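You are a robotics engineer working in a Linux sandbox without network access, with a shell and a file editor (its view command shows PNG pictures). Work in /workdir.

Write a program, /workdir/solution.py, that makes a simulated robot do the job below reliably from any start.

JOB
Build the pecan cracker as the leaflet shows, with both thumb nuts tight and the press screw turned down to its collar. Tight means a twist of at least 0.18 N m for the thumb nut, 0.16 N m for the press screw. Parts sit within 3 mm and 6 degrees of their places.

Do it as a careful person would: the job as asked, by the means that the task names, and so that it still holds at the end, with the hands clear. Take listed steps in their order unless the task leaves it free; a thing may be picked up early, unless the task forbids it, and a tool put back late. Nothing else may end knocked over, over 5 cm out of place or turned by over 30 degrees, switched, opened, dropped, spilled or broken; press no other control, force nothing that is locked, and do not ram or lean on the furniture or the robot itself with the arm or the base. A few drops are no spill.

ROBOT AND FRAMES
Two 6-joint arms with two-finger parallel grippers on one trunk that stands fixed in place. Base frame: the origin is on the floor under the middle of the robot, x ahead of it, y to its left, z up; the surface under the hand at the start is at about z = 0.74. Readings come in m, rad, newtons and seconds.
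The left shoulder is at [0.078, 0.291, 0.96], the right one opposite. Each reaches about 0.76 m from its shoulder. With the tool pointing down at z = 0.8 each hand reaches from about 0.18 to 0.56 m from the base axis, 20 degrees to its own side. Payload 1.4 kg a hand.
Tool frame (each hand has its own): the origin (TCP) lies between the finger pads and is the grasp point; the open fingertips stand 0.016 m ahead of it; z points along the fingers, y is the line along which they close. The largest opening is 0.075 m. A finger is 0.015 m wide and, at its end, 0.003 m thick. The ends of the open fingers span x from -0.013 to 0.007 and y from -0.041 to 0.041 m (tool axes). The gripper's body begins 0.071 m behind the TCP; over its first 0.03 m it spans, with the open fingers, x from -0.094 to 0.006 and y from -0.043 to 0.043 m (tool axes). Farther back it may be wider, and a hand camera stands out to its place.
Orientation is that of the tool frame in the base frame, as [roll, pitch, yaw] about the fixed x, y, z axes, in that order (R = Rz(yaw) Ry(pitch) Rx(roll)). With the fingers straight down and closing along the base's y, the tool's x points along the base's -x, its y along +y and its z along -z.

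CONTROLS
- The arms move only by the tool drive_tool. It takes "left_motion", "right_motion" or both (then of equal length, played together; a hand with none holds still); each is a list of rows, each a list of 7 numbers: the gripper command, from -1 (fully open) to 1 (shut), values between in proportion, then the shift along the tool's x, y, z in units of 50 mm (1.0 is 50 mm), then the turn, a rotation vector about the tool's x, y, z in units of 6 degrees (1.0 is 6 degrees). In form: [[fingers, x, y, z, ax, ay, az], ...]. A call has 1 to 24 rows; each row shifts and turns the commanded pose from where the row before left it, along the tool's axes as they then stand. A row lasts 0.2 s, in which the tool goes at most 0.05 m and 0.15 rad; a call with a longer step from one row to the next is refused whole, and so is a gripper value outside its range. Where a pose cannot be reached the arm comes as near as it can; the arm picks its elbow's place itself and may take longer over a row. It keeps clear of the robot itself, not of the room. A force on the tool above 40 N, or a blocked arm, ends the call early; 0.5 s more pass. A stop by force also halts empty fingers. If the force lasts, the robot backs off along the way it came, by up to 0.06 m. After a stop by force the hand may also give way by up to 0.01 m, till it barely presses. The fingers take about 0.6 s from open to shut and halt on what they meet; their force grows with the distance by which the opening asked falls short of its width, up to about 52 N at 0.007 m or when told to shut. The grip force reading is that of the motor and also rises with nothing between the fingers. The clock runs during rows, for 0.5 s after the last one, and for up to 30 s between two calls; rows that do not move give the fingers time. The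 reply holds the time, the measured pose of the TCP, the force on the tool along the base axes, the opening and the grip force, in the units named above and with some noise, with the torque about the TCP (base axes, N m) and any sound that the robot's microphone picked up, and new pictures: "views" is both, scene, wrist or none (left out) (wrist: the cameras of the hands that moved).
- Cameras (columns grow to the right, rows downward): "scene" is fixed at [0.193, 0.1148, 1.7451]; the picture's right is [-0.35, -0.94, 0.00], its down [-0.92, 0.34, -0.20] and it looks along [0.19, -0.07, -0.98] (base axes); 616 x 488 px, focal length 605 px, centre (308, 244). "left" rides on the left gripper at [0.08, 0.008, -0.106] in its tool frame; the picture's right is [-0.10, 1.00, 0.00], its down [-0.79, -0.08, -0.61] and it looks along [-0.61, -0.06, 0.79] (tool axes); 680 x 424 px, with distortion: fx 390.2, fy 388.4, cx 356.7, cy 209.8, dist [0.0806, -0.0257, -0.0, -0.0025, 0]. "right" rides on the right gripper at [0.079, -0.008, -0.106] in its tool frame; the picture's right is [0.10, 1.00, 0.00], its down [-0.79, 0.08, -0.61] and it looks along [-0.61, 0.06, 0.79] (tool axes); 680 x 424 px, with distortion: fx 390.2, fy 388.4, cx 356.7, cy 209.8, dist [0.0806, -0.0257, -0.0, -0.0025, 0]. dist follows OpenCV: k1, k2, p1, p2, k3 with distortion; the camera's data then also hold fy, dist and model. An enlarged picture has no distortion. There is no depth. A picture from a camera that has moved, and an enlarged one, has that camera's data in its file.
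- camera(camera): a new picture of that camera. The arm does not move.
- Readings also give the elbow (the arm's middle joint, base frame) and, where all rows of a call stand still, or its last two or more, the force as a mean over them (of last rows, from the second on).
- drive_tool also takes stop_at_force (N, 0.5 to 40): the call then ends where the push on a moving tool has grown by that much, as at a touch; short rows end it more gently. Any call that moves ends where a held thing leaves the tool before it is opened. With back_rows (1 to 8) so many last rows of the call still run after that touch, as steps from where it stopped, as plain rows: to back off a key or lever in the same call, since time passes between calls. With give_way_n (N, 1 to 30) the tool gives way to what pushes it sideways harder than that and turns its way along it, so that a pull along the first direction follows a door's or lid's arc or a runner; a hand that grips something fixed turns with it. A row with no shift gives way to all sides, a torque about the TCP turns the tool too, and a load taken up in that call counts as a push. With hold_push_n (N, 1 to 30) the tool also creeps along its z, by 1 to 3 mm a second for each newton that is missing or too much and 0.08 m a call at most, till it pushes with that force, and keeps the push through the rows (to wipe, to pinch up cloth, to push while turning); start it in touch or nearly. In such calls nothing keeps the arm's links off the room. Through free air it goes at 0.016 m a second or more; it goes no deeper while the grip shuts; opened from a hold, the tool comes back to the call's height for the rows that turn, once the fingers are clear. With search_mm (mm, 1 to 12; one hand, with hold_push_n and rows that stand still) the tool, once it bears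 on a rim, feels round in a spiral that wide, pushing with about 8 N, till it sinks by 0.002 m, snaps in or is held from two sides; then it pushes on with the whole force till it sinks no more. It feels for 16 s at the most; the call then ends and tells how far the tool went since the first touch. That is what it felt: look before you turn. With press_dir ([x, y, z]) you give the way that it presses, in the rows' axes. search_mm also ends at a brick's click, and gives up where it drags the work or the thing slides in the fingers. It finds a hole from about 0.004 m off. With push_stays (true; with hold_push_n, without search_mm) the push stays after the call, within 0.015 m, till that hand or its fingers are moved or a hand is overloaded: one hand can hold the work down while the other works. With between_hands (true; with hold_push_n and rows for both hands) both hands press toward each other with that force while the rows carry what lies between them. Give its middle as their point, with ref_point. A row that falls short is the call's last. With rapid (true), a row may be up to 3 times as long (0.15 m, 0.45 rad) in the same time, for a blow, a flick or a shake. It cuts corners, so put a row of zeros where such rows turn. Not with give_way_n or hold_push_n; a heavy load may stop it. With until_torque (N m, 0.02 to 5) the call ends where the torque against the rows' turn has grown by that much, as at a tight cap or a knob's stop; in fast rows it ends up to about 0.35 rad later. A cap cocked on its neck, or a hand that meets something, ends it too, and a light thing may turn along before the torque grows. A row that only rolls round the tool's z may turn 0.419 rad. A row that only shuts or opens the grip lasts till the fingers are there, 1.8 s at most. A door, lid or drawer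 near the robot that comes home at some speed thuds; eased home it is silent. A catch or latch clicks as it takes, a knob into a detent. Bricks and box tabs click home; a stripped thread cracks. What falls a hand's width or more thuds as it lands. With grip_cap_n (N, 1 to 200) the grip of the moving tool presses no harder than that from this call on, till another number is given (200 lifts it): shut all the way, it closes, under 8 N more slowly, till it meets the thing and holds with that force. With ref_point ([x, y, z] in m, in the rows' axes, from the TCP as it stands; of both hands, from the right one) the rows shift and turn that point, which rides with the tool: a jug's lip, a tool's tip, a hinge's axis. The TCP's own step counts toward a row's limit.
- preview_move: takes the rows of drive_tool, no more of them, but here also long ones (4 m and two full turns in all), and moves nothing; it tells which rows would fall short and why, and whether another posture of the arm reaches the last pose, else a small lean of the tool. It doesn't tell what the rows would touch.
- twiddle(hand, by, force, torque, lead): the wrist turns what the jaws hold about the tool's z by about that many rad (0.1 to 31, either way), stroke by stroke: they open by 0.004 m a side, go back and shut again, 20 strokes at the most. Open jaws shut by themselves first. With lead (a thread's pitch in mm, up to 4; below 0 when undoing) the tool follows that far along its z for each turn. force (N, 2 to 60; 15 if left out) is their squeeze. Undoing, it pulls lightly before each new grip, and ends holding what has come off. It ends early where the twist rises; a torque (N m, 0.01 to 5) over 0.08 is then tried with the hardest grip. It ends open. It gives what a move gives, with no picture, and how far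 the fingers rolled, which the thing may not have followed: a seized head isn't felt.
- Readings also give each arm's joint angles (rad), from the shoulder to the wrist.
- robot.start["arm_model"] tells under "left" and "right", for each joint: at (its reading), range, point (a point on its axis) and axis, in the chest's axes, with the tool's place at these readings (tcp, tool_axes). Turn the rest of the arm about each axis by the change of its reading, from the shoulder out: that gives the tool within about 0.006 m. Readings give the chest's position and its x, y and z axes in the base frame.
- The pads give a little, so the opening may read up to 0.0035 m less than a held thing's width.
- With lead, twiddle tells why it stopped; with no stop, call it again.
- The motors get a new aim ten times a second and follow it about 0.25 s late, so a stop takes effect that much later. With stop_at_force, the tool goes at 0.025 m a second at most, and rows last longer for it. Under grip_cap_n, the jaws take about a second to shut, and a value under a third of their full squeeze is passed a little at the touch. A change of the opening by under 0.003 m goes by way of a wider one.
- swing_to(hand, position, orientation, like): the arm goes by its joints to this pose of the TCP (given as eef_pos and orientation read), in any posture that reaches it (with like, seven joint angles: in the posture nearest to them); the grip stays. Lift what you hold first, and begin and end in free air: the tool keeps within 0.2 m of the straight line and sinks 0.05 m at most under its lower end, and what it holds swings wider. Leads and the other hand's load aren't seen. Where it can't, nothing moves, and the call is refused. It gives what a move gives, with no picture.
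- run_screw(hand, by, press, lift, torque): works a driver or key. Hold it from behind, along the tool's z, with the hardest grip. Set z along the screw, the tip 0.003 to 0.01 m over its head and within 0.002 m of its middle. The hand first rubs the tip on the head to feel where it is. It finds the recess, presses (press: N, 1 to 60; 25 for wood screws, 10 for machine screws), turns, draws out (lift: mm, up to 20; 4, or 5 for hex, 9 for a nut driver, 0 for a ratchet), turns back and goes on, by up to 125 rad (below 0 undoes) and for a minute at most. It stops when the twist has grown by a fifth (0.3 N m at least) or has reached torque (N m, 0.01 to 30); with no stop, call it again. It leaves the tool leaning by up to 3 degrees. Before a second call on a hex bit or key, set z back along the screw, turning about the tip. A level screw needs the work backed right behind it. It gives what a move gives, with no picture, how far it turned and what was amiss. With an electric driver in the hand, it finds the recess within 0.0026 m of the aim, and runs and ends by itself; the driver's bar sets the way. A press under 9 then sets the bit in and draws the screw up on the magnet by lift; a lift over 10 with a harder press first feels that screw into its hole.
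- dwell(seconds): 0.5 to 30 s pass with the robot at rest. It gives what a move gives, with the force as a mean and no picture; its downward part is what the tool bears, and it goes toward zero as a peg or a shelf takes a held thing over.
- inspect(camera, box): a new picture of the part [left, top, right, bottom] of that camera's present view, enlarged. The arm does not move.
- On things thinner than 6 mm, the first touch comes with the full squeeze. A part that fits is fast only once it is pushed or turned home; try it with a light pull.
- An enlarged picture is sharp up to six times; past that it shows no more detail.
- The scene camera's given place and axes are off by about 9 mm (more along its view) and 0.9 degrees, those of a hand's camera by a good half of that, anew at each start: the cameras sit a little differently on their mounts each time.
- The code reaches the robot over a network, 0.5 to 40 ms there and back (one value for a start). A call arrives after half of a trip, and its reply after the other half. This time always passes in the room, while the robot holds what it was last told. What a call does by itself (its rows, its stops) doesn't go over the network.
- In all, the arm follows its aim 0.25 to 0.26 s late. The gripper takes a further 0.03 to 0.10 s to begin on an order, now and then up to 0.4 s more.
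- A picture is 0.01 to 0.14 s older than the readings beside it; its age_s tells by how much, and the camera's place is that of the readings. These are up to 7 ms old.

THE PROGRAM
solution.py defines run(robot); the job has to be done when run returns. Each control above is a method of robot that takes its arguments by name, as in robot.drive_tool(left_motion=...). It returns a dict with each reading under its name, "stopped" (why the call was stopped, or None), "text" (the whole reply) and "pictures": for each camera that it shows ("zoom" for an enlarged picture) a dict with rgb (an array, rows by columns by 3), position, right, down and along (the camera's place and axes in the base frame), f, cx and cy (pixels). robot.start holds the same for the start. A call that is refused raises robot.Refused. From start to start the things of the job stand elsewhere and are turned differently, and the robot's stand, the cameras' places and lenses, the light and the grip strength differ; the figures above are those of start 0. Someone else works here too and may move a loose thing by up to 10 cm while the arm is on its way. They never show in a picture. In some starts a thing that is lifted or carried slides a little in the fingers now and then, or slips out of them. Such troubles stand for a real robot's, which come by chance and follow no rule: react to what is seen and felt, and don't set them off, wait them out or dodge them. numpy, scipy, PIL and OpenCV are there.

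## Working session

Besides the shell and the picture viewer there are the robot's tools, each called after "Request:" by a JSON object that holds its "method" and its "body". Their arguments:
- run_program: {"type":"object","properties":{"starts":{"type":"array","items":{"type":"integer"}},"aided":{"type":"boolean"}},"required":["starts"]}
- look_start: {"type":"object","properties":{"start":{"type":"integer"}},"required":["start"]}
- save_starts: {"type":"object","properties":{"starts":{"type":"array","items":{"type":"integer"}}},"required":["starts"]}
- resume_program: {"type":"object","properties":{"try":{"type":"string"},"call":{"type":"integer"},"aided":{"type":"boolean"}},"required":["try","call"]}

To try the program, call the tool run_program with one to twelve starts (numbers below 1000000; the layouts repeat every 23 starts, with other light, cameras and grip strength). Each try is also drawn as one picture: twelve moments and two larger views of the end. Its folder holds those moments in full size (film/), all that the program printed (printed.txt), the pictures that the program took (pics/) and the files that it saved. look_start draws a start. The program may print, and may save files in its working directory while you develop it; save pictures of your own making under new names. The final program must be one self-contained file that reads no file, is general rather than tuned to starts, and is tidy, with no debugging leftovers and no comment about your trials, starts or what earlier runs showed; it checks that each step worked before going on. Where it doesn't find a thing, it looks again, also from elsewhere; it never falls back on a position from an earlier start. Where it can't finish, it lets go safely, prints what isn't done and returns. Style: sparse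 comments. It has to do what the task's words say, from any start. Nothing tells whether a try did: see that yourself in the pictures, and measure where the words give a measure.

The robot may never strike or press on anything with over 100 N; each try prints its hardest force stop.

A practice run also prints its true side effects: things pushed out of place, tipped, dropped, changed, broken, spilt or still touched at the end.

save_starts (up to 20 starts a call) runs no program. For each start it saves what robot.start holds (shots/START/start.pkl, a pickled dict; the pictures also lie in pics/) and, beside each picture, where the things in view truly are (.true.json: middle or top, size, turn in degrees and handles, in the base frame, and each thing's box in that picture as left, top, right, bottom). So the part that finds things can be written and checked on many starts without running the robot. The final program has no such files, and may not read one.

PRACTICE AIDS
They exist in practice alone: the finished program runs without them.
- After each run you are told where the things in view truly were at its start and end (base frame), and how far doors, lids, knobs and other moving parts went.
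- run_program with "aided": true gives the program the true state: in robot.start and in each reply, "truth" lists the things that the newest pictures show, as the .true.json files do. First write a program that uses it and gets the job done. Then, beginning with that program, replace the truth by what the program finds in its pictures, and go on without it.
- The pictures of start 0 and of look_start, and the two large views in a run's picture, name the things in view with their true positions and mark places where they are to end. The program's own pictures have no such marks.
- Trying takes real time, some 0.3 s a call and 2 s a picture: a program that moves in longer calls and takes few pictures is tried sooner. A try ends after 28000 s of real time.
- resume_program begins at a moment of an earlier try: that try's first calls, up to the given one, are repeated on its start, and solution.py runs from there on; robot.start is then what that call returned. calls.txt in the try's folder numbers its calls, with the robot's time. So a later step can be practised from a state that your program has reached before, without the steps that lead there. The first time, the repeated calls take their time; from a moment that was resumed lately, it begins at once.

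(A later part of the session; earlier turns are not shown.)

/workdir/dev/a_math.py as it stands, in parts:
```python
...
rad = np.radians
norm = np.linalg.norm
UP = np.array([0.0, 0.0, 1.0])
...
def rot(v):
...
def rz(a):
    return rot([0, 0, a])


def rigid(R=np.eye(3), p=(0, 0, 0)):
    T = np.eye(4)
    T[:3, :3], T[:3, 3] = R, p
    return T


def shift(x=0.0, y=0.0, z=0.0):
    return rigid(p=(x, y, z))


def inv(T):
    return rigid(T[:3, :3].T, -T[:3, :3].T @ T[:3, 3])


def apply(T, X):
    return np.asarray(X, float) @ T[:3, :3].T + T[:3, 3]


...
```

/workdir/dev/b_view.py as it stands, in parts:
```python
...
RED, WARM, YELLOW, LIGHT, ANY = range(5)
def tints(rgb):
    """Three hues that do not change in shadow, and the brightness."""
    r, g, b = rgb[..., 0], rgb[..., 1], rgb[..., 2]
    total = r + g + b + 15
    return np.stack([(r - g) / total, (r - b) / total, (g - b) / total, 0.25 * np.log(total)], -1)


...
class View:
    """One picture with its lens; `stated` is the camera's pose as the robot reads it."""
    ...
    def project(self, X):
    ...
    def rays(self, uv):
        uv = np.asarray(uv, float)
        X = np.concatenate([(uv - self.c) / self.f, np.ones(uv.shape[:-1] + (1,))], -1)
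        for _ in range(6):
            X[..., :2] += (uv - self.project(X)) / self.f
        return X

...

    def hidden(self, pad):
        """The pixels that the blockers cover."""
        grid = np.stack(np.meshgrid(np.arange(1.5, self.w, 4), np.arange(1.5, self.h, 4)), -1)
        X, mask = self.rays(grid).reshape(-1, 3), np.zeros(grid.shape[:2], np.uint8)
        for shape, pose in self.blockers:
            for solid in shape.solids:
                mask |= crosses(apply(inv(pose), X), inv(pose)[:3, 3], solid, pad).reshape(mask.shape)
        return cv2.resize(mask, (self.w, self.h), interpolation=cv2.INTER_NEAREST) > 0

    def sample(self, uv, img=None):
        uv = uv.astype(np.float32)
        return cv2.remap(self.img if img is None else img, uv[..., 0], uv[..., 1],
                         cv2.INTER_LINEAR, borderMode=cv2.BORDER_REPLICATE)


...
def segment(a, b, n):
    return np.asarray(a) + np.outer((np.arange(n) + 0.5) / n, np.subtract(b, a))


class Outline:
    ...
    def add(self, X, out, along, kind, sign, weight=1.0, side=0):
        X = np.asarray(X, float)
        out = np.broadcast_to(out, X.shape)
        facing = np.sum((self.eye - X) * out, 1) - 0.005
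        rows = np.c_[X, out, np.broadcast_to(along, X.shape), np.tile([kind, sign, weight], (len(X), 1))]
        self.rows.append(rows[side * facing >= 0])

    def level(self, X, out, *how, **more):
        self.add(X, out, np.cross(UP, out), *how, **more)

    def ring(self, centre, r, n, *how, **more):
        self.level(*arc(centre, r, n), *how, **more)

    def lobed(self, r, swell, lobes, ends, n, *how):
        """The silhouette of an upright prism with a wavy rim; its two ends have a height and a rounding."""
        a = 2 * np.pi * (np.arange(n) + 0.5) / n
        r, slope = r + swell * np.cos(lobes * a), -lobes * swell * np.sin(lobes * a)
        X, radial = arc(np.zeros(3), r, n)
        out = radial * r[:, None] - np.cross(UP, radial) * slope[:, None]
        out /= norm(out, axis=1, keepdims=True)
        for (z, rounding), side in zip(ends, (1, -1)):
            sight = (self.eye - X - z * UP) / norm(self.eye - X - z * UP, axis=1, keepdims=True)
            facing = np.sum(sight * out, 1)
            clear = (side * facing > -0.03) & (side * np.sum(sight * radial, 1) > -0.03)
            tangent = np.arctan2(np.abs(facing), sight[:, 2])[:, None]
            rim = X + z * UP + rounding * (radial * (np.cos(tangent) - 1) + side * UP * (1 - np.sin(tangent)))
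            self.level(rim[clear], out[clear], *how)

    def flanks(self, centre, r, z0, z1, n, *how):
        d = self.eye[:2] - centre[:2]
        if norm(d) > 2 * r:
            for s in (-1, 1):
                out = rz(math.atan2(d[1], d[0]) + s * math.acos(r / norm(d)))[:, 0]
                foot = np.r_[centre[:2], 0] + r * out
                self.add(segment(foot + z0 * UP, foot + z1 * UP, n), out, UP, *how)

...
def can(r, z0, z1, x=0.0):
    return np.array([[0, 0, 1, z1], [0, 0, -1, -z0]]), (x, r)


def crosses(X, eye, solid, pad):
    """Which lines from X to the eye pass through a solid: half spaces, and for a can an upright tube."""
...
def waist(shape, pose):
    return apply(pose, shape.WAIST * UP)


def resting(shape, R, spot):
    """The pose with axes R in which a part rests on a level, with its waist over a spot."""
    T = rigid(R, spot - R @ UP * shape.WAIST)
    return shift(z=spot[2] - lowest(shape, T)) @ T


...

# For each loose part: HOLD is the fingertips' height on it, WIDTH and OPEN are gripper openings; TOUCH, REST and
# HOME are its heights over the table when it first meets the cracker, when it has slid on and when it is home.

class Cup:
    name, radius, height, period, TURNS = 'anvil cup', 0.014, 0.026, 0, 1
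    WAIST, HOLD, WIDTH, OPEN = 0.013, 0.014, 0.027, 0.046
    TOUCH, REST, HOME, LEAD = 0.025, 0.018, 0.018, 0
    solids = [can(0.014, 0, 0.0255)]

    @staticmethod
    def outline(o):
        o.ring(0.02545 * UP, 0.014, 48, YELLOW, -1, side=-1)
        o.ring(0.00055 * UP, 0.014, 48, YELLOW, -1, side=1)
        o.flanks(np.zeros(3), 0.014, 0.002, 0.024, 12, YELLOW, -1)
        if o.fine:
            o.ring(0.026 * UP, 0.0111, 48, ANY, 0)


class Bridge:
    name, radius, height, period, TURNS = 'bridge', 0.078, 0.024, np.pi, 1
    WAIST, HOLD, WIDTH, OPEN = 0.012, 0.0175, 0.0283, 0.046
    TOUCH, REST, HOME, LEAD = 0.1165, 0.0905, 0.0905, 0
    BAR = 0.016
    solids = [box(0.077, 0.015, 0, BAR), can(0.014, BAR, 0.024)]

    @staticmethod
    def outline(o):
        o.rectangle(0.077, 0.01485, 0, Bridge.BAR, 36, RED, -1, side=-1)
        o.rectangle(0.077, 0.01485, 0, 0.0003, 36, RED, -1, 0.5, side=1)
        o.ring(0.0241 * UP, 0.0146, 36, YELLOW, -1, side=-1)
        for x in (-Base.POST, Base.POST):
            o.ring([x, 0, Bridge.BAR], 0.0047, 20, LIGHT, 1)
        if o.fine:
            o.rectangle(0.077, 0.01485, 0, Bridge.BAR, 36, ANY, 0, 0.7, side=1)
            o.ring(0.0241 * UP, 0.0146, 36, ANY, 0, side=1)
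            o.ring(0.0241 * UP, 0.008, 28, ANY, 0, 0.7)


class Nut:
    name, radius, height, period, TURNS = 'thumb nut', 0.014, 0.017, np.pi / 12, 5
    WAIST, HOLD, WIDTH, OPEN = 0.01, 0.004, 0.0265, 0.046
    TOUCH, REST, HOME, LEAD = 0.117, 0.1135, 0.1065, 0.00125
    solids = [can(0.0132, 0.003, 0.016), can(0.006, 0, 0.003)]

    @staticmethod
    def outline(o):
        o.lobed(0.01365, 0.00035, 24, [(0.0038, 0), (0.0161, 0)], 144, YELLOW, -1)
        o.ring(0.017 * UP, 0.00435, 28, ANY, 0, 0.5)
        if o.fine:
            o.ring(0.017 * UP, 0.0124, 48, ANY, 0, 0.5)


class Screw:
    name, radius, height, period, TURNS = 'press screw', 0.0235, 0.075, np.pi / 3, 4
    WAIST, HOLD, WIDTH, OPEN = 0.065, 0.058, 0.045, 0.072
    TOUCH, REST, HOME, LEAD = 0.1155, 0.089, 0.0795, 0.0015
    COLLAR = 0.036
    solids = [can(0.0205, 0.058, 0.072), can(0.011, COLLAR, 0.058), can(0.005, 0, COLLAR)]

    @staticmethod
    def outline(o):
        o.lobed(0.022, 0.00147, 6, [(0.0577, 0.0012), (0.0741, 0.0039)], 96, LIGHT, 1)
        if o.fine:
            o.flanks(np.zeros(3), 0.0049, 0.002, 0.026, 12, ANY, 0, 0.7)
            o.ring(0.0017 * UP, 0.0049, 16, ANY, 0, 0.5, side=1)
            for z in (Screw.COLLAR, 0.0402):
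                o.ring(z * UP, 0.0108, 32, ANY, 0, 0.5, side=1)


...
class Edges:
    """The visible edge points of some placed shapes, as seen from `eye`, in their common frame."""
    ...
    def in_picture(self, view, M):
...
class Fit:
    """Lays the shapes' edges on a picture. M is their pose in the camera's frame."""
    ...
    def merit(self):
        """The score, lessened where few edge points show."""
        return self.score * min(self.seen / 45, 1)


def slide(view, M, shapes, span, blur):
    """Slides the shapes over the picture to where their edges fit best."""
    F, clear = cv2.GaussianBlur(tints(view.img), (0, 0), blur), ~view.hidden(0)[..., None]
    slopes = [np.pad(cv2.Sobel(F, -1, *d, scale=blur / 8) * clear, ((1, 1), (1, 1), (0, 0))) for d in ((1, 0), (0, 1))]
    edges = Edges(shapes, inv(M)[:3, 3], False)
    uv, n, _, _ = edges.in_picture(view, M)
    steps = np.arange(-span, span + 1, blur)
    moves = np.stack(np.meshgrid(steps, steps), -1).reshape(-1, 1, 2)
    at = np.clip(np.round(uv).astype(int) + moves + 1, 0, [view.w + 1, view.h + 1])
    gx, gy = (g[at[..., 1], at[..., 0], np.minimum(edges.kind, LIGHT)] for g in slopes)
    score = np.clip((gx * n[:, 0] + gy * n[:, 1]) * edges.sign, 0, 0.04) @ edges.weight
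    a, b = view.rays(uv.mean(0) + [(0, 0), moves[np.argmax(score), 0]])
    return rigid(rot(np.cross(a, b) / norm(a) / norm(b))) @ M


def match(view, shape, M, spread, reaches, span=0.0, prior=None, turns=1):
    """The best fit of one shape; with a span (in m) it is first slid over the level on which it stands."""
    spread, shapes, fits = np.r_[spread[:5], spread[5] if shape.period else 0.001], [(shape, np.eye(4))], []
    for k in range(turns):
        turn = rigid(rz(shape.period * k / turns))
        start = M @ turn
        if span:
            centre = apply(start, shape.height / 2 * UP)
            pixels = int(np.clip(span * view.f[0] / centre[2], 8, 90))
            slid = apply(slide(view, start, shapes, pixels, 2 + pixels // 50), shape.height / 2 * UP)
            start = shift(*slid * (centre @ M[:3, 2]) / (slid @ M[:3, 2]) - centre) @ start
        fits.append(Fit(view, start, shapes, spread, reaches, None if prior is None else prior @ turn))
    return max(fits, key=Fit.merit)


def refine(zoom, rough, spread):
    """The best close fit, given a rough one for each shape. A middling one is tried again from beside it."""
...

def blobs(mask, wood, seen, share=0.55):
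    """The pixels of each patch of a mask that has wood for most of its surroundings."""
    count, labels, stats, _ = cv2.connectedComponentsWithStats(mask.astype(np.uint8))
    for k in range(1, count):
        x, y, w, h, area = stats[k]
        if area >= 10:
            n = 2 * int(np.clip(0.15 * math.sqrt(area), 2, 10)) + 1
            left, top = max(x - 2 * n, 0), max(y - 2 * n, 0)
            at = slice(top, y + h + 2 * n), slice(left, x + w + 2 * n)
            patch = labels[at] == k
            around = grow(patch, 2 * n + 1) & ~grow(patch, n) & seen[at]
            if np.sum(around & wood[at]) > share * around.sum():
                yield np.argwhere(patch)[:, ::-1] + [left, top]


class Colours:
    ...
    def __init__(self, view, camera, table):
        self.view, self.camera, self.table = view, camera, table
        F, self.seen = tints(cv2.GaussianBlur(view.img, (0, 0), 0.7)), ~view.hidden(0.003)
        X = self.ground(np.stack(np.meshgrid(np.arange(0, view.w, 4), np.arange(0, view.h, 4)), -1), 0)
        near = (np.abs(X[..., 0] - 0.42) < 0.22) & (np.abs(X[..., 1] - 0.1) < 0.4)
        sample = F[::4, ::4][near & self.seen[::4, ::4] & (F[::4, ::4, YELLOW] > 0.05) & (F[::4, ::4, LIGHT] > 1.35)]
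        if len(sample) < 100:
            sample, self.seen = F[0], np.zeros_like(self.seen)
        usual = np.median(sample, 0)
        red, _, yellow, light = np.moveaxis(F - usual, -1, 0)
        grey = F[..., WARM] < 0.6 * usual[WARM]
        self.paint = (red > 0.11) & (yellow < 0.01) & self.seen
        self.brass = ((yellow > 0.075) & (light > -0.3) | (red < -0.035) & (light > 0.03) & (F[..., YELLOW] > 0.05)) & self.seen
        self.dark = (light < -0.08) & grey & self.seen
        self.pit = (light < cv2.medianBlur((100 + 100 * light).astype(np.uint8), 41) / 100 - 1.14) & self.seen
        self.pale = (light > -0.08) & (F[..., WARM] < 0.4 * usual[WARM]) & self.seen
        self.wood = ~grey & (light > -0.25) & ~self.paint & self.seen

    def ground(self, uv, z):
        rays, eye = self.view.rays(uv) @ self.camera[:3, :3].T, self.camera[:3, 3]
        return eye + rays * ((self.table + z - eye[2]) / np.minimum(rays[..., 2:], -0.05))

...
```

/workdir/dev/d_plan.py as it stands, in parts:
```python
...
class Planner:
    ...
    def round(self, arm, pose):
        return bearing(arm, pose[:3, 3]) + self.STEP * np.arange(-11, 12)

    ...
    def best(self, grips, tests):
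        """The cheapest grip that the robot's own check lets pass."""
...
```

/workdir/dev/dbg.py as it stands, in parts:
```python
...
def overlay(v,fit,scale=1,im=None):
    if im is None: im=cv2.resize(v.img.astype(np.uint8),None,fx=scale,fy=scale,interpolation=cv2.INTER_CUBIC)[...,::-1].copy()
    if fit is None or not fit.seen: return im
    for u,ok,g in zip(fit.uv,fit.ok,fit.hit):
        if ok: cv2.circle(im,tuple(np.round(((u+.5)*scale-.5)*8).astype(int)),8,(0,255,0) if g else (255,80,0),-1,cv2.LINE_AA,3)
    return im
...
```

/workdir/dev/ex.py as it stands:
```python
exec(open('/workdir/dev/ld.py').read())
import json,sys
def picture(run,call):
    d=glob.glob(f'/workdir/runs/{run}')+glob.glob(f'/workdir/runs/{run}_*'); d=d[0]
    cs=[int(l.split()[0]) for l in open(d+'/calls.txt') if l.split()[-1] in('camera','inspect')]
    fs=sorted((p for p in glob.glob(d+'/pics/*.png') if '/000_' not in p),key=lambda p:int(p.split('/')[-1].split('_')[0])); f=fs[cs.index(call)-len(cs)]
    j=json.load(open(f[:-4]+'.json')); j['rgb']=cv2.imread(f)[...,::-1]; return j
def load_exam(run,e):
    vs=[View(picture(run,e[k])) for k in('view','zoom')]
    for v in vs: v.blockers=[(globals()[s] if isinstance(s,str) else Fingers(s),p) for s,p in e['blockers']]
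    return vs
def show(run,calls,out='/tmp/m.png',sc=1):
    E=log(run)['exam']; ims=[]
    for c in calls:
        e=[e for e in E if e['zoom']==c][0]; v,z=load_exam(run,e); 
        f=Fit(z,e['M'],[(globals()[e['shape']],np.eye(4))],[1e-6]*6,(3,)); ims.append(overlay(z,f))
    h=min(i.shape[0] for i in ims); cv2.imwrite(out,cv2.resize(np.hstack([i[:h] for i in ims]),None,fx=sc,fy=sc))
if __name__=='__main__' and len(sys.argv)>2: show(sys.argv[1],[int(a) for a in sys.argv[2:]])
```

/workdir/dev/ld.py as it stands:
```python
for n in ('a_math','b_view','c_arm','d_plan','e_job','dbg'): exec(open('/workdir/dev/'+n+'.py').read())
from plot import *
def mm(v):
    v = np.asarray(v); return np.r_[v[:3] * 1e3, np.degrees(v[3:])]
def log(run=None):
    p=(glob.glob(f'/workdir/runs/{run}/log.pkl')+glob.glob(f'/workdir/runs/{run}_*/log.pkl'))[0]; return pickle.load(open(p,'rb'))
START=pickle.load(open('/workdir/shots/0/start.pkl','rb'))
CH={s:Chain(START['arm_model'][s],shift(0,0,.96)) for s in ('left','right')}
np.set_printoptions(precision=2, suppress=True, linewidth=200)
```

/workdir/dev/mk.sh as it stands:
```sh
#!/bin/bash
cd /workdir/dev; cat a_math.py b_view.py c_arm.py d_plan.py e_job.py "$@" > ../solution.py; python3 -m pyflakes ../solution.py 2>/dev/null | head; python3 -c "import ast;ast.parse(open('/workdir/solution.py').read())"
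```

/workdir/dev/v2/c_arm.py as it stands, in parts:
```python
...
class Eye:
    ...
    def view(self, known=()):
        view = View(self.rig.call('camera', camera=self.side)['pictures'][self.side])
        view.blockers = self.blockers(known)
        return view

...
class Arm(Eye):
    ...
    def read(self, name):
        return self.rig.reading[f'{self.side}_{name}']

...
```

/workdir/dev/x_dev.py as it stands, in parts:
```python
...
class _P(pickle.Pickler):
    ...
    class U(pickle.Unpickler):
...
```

View /tmp/m.png

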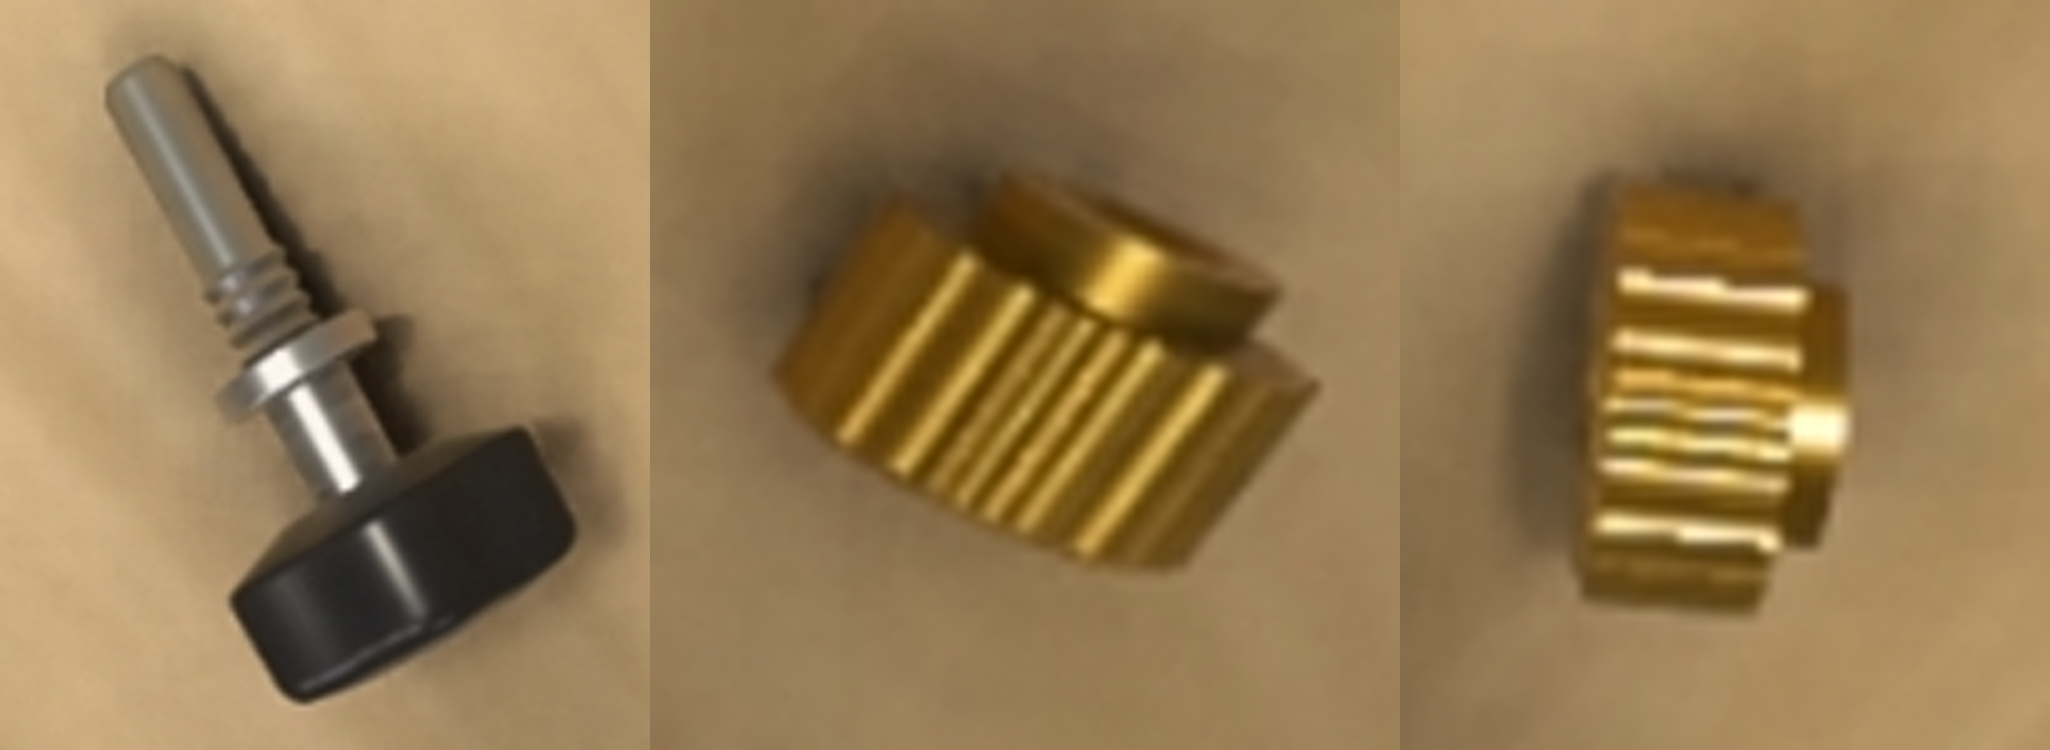

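```bash
cd /workdir/dev; cat > ed.py <<'E'
def sub(f,a,b,n=1):
    s=open(f).read(); assert s.count(a)>=1,(f,a); open(f,'w').write(s.replace(a,b) if n==0 else s.replace(a,b,n))
def between(f,a,b,new):
    s=open(f).read(); i=s.index(a); j=s.index(b,i+len(a)) if b else len(s); open(f,'w').write(s[:i]+new+s[j:])
E
python3 - <<'E'
from ed import *
f='b_view.py'
between(f,'    def hidden(self, pad):','    def sample(','''    def grid(self, corner=(0, 0), size=None, step=1):
        w, h = (self.w, self.h) if size is None else size
        return np.stack(np.meshgrid(np.arange(0, w, step), np.arange(0, h, step)), -1) + corner

    def hidden(self, grid, pad, depth=1.0):
        """The pixels of a grid that are covered by blockers nearer than a depth."""
        coarse = grid[::4, ::4] + 1.5
        X, mask = depth * self.rays(coarse).reshape(-1, 3), np.zeros(coarse.shape[:2], np.uint8)
        for shape, pose in self.blockers:
            for solid in shape.solids:
                mask |= crosses(apply(inv(pose), X), inv(pose)[:3, 3], solid, pad).reshape(mask.shape)
        return cv2.resize(mask, grid.shape[1::-1], interpolation=cv2.INTER_NEAREST) > 0

''')
sub(f,'''    def level(self, X, out, *how, **more):
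        self.add(X, out, np.cross(UP, out), *how, **more)
''','''    def level(self, X, out, kind, sign, weight=1.0, side=0):
        """A level edge; `side` keeps only its near (1) or its far half (-1), as it is for an eye above it."""
        self.add(X, out, np.cross(UP, out), kind, sign, weight, side * np.sign(self.eye[2] - X[:, 2]))
''')
between(f,'        for (z, rounding), side in zip(ends','    def flanks(','''        for (z, rounding), end in zip(ends, (-1, 1)):
            sight = (self.eye - X - z * UP) / norm(self.eye - X - z * UP, axis=1, keepdims=True)
            facing, side = np.sum(sight * out, 1), -end * np.sign(self.eye[2] - z)
            clear = (side * facing > -0.03) & (side * np.sum(sight * radial, 1) > -0.03)
            tangent = np.arctan2(np.abs(facing), np.abs(sight[:, 2]))[:, None]
            rim = X + z * UP + rounding * (radial * (np.cos(tangent) - 1) - end * UP * (1 - np.sin(tangent)))
            self.level(rim[clear], out[clear], *how)
        if norm(self.eye[:2]) > abs(self.eye[2]):
            (z0, a), (z1, b) = ends
            across = (X - self.eye) @ np.cross(UP, self.eye) / ((X - self.eye)[:, :2] @ self.eye[:2])
            for k in (across.argmin(), across.argmax()):
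                self.add(segment(X[k] + (z0 + a) * UP, X[k] + (z1 - b) * UP, n // 8), radial[k], UP, *how)

''')
between(f,'# For each loose part:','class Cup:','''# For each loose part: WAIST is the height of its middle and HOLD that of the fingertips on it; WIDTH and OPEN are
# gripper openings; TOUCH, REST and HOME are its heights over the table when it first meets the cracker, when it has
# slid on and when it is home. LIES are the tilts in which it may come to rest, each with a number of directions.

''')
sub(f,'''    solids = [can(0.014, 0, 0.0255)]
''','''    LIES = [(0, 1), (30, 8), (90, 12), (150, 8), (180, 1)]
    solids = [can(0.014, 0, 0.0255)]
''')
sub(f,'''    BAR = 0.016
''','''    BAR, LIES = 0.016, [(0, 24), (90, 24), (180, 24)]
''')
sub(f,'''    solids = [can(0.0132, 0.003, 0.016), can(0.006, 0, 0.003)]
''','''    LIES = [(0, 1), (30, 8), (90, 12), (150, 8), (180, 1)]
    solids = [can(0.0132, 0.0038, 0.016), can(0.008, 0, 0.0038)]
''')
sub(f,'''        o.ring(0.017 * UP, 0.00435, 28, ANY, 0, 0.5)
''','''        o.ring(0.017 * UP, 0.00435, 28, ANY, 0, 0.5)
        if o.eye[2] < 0.5 * norm(o.eye[:2]):
            o.ring(np.zeros(3), 0.0084, 48, ANY, 0)
            o.ring(np.zeros(3), 0.00435, 28, ANY, 0, 0.5)
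            o.flanks(np.zeros(3), 0.0084, 0.0003, 0.0035, 4, ANY, 0)
''')
sub(f,'''    COLLAR = 0.036
''','''    COLLAR, LIES = 0.036, [(0, 1), (74, 18), (180, 1)]
''')
between(f,'def slide(','def match(','''def slide(view, M, shapes, span, blur):
    """Slides the shapes over the picture to where their edges fit best."""
    edges = Edges(shapes, inv(M)[:3, 3], False)
    uv, n, _, _ = edges.in_picture(view, M)
    steps, margin = np.arange(-span, span + 1, blur), span + 3 * blur
    corner, end = np.clip([uv.min(0) - margin, uv.max(0) + margin], 0, [view.w - 8, view.h - 8]).astype(int)
    grid = view.grid(corner, end - corner + 8)
    F, clear = cv2.GaussianBlur(tints(view.sample(grid)), (0, 0), blur), ~view.hidden(grid, 0, M[2, 3])[..., None]
    slopes = [np.pad(cv2.Sobel(F, -1, *d, scale=blur / 8) * clear, ((1, 1), (1, 1), (0, 0))) for d in ((1, 0), (0, 1))]
    moves = np.stack(np.meshgrid(steps, steps), -1).reshape(-1, 1, 2)
    at = np.clip(np.round(uv).astype(int) - corner + moves + 1, 0, end - corner + 9)
    gx, gy = (g[at[..., 1], at[..., 0], np.minimum(edges.kind, LIGHT)] for g in slopes)
    score = np.clip((gx * n[:, 0] + gy * n[:, 1]) * edges.sign, 0, 0.04) @ edges.weight
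    a, b = view.rays(uv.mean(0) + [(0, 0), moves[np.argmax(score), 0]])
    return rigid(rot(np.cross(a, b) / norm(a) / norm(b))) @ M


''')
sub(f,'''def match(view, shape, M, spread, reaches, span=0.0, prior=None, turns=1):
    """The best fit of one shape; with a span (in m) it is first slid over the level on which it stands."""''','''def match(view, shape, M, spread, reaches, span=0.0, prior=None, turns=1):
    """The best fit of one shape; with a span (in m) it is first slid over its level."""''')
sub(f,"start = shift(*slid * (centre @ M[:3, 2]) / (slid @ M[:3, 2]) - centre) @ start","start = shift(*slid * (centre @ view.stated[2, :3]) / (slid @ view.stated[2, :3]) - centre) @ start")
sub(f,"~view.hidden(0.003)","~view.hidden(view.grid(), 0.003)")
sub(f,"self.ground(np.stack(np.meshgrid(np.arange(0, view.w, 4), np.arange(0, view.h, 4)), -1), 0)","self.ground(view.grid(step=4), 0)")
sub(f,'''        return self.score * min(self.seen / 45, 1)
''','''        return self.score * min(self.seen / 45, 1)

    def evidence(self):
        """Edge points that are there, less those that are missing."""
        return self.seen * (2 * self.score - 1)
''')
sub(f,'''def blobs(''','''def lies(shape, eye, point, level):
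    """The poses in which a part may rest on a level so that an eye sees its waist in line with a point."""
    for tilt, ways in shape.LIES:
        for way in np.arange(ways) * 2 * np.pi / ways:
            pose = resting(shape, rz(way) @ rot([rad(tilt), 0, 0]), level * UP)
            middle = waist(shape, pose)
            yield shift(*eye + (point - eye) * (middle[2] - eye[2]) / (point[2] - eye[2]) - middle) @ pose


def blobs(''')
E
cat > t40.py <<'E'
exec(open('/workdir/dev/ex.py').read().split("if __name__")[0])
L=log('026_start0')['log']
def get(call):
    e=L[call-70]; v=View(picture('026_start0',call)); return v,e['arms']['left']['cam'],e
FALLEN=[.005,.005,.005,.2,.2,.2]
def hunt(v,cam,shape,uv,z=None):
    pt=apply(cam,v.rays(np.array(uv,float))*.2); t=time.time()
    fits=[match(v,shape,inv(cam)@g,FALLEN,(8,6,4,3,2),.008,None,(shape.TURNS+1)//2) for g in lies(shape,cam[:3,3],pt,.74)]
    fits.sort(key=Fit.evidence,reverse=True); print(shape.__name__,'cpu',time.time()-t)
    for f in fits[:6]:
        T=cam@f.M; s=''
        if z is not None:
            g=refine(z,[(shape,f)],FALLEN)[1]; U=cam@g.M; s=f'-> {g.score:.2f}/{g.seen} ev {g.evidence():.0f} {waist(shape,U)*1e3} {U[:3,2]}'
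        print(f'   {f.score:.2f}/{f.seen} ev {f.evidence():.0f}',waist(shape,T)*1e3,T[:3,2],s)
    return fits[0]
ims=[]
for c,shape,uv,zc in ((98,Cup,(365,110),99),(101,Cup,None,102),(104,Cup,None,105),(128,Cup,(358,100),0),(159,Nut,(357,105),0),(183,Nut,(578,88),0),(183,Screw,(350,110),0),(159,Nut,(106,103),0)):
    v,cam,e=get(c); z=get(zc)[0] if zc else None
    if uv is None: uv=v.project(apply(inv(cam),[.31,.213,.754]))
    f=hunt(v,cam,shape,uv,z); u,w=f.uv.mean(0).astype(int); im=overlay(v,f,3); im=np.pad(im,((240,240),(240,240),(0,0))); ims.append(im[3*w:3*w+480,3*u:3*u+480])
cv2.imwrite('/tmp/m.png',np.vstack([np.hstack(ims[:4]),np.hstack(ims[4:])]))
E
python3 t40.py
```

```text
Cup cpu 1.5490233898162842
   0.80/120 ev 72 [307.51 209.65 746.59] [0.04 1.   0.03] -> 0.68/120 ev 42 [307.53 211.77 750.95] [0.04 1.   0.03]
   1.00/72 ev 72 [307.4  208.86 745.03] [-0.04 -1.   -0.07] -> 0.97/72 ev 68 [307.52 211.71 750.82] [-0.04 -1.   -0.03]
   0.73/120 ev 56 [308.45 213.03 756.69] [ 1.   -0.03  0.03] -> 0.63/120 ev 32 [308.5  216.74 756.86] [ 1.   -0.01  0.06]
   0.72/118 ev 52 [307.32 213.32 757.82] [-1.    0.04  0.07] -> 0.46/118 ev -10 [310.01 210.07 754.79] [-1.   -0.01  0.05]
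   0.75/72 ev 36 [307.99 211.18 752.13] [-0.03  0.68 -0.73] -> 0.62/72 ev 18 [307.98 213.07 756.08] [-0.03  0.69 -0.73]
   0.60/120 ev 24 [307.25 211.09 752.8 ] [-0.06 -0.65  0.76] -> 0.57/120 ev 18 [307.44 212.08 753.82] [-0.05 -0.67  0.74]
Cup cpu 1.623286247253418
   0.93/86 ev 74 [312.56 212.   743.73] [-0.01 -1.   -0.08] -> 0.88/88 ev 66 [309.42 213.38 751.25] [-0.03 -1.   -0.05]
   0.80/120 ev 72 [307.41 211.6  754.17] [-0.95  0.03 -0.31] -> 0.66/120 ev 38 [308.89 213.7  752.46] [-0.95  0.04 -0.3 ]
   0.76/120 ev 62 [310.93 212.1  749.15] [ 0.06  0.99 -0.08] -> 0.68/120 ev 44 [308.32 214.17 756.4 ] [0.04 1.   0.03]
   0.73/78 ev 36 [307.61 211.92 756.04] [ 0.93 -0.05  0.35] -> 0.68/78 ev 28 [305.09 214.71 761.24] [ 0.95 -0.04  0.32]
   0.60/72 ev 14 [308.19 210.93 747.61] [ 0.09 -0.11 -0.99] -> 0.39/72 ev -16 [307.34 211.1  748.98] [ 0.02 -0.09 -1.  ]
   0.57/72 ev 10 [311.02 211.44 753.65] [ 0.53 -0.14 -0.83] -> 0.39/72 ev -16 [307.15 212.94 755.61] [ 0.48 -0.22 -0.85]
Cup cpu 1.5719859600067139
   0.82/120 ev 78 [309.74 216.17 747.09] [-0.04 -1.   -0.01] -> 0.97/120 ev 112 [309.06 215.19 750.01] [-0.04 -1.    0.  ]
   0.80/120 ev 72 [306.81 213.02 756.08] [-0.98  0.02 -0.19] -> 0.60/120 ev 24 [306.67 212.61 756.68] [-0.99  0.03 -0.15]
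   0.93/72 ev 62 [310.43 217.05 744.93] [ 0.04  1.   -0.03] -> 0.96/72 ev 66 [308.85 215.02 750.9 ] [ 0.05  1.   -0.04]
   0.79/103 ev 59 [307.16 212.14 759.11] [ 0.96 -0.04  0.28] -> 0.53/118 ev 6 [305.   209.54 766.9 ] [ 0.96 -0.03  0.27]
   0.61/72 ev 16 [309.32 215.24 750.89] [ 0.2   0.   -0.98] -> 0.47/72 ev -4 [307.93 213.49 752.83] [ 0.19 -0.04 -0.98]
   0.57/72 ev 10 [308.56 212.69 753.65] [ 0.15 -0.49 -0.86] -> 0.50/72 ev 0 [307.75 212.24 755.79] [ 0.13 -0.61 -0.79]
Cup cpu 2.0279769897460938
   0.85/72 ev 50 [301.9  221.18 750.29] [-0.   -0.01 -1.  ] 
   0.69/72 ev 28 [301.48 220.5  757.69] [ 0.02 -0.46 -0.89] 
   0.61/120 ev 26 [301.42 220.44 757.56] [-0.03  0.45  0.89] 
   0.56/120 ev 14 [302.92 218.47 753.37] [ 1.   -0.02  0.01] 
   0.60/72 ev 14 [303.51 222.6  757.12] [ 0.1  -0.23 -0.97] 
   0.56/72 ev 8 [300.38 223.39 755.91] [-0.2  -0.07 -0.98] 
Nut cpu 7.97469425201416
   0.68/283 ev 103 [417.65 -66.14 751.93] [-0.86 -0.51  0.01] 
   0.62/277 ev 69 [418.61 -65.84 751.27] [-0.91 -0.41  0.08] 
   0.60/247 ev 47 [418.57 -65.58 751.94] [ 0.89  0.43 -0.13] 
   0.53/207 ev 13 [417.59 -69.49 748.07] [ 0.09 -0.12  0.99] 
   0.52/242 ev 8 [415.45 -67.13 752.72] [-0.17 -0.38  0.91] 
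   0.51/242 ev 6 [416.2  -67.96 750.77] [-0.25 -0.37  0.89] 
Nut cpu 6.056494235992432
   0.82/257 ev 165 [416.44 -67.27 755.  ] [-0.85 -0.53 -0.01] 
   0.63/276 ev 74 [417.12 -66.95 754.85] [0.82 0.56 0.07] 
   0.56/276 ev 34 [418.82 -70.2  748.93] [ 0.71  0.7  -0.02] 
   0.56/248 ev 28 [417.82 -67.95 753.86] [-0.74 -0.68  0.05] 
   0.54/250 ev 18 [418.3  -68.27 752.24] [ 0.98  0.16 -0.14] 
   0.54/230 ev 18 [413.77 -71.53 751.2 ] [-0.13 -0.53 -0.84] 
Screw cpu 2.756643295288086
   0.92/154 ev 128 [295.36  19.63 767.54] [-0.15 -0.94  0.29] 
   0.81/153 ev 95 [296.45  19.56 767.72] [-0.16 -0.94  0.3 ] 
   0.39/129 ev -29 [288.91  22.58 746.1 ] [ 0.03  0.01 -1.  ] 
   0.41/181 ev -33 [295.48  27.81 755.9 ] [-0.87  0.47  0.17] 
   0.30/92 ev -36 [311.34  41.82 805.12] [ 0.03 -0.    1.  ] 
   0.34/150 ev -48 [299.98  25.68 762.58] [0.39 0.89 0.26] 
Nut cpu 4.829637765884399
   0.95/207 ev 185 [ 287.05 -174.78  750.59] [-0.03 -0.02  1.  ] 
   0.95/206 ev 184 [ 286.88 -176.12  749.2 ] [-0.02  0.    1.  ] 
   0.91/206 ev 170 [ 286.93 -175.1   750.23] [ 0.01 -0.03  1.  ] 
   0.76/271 ev 143 [ 287.45 -170.55  754.44] [-0.08 -1.    0.05] 
   0.79/243 ev 141 [ 287.44 -171.68  753.19] [ 0.13  0.99 -0.01] 
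   0.84/207 ev 139 [ 287.16 -175.2   750.08] [-0.11  0.05  0.99] 
```

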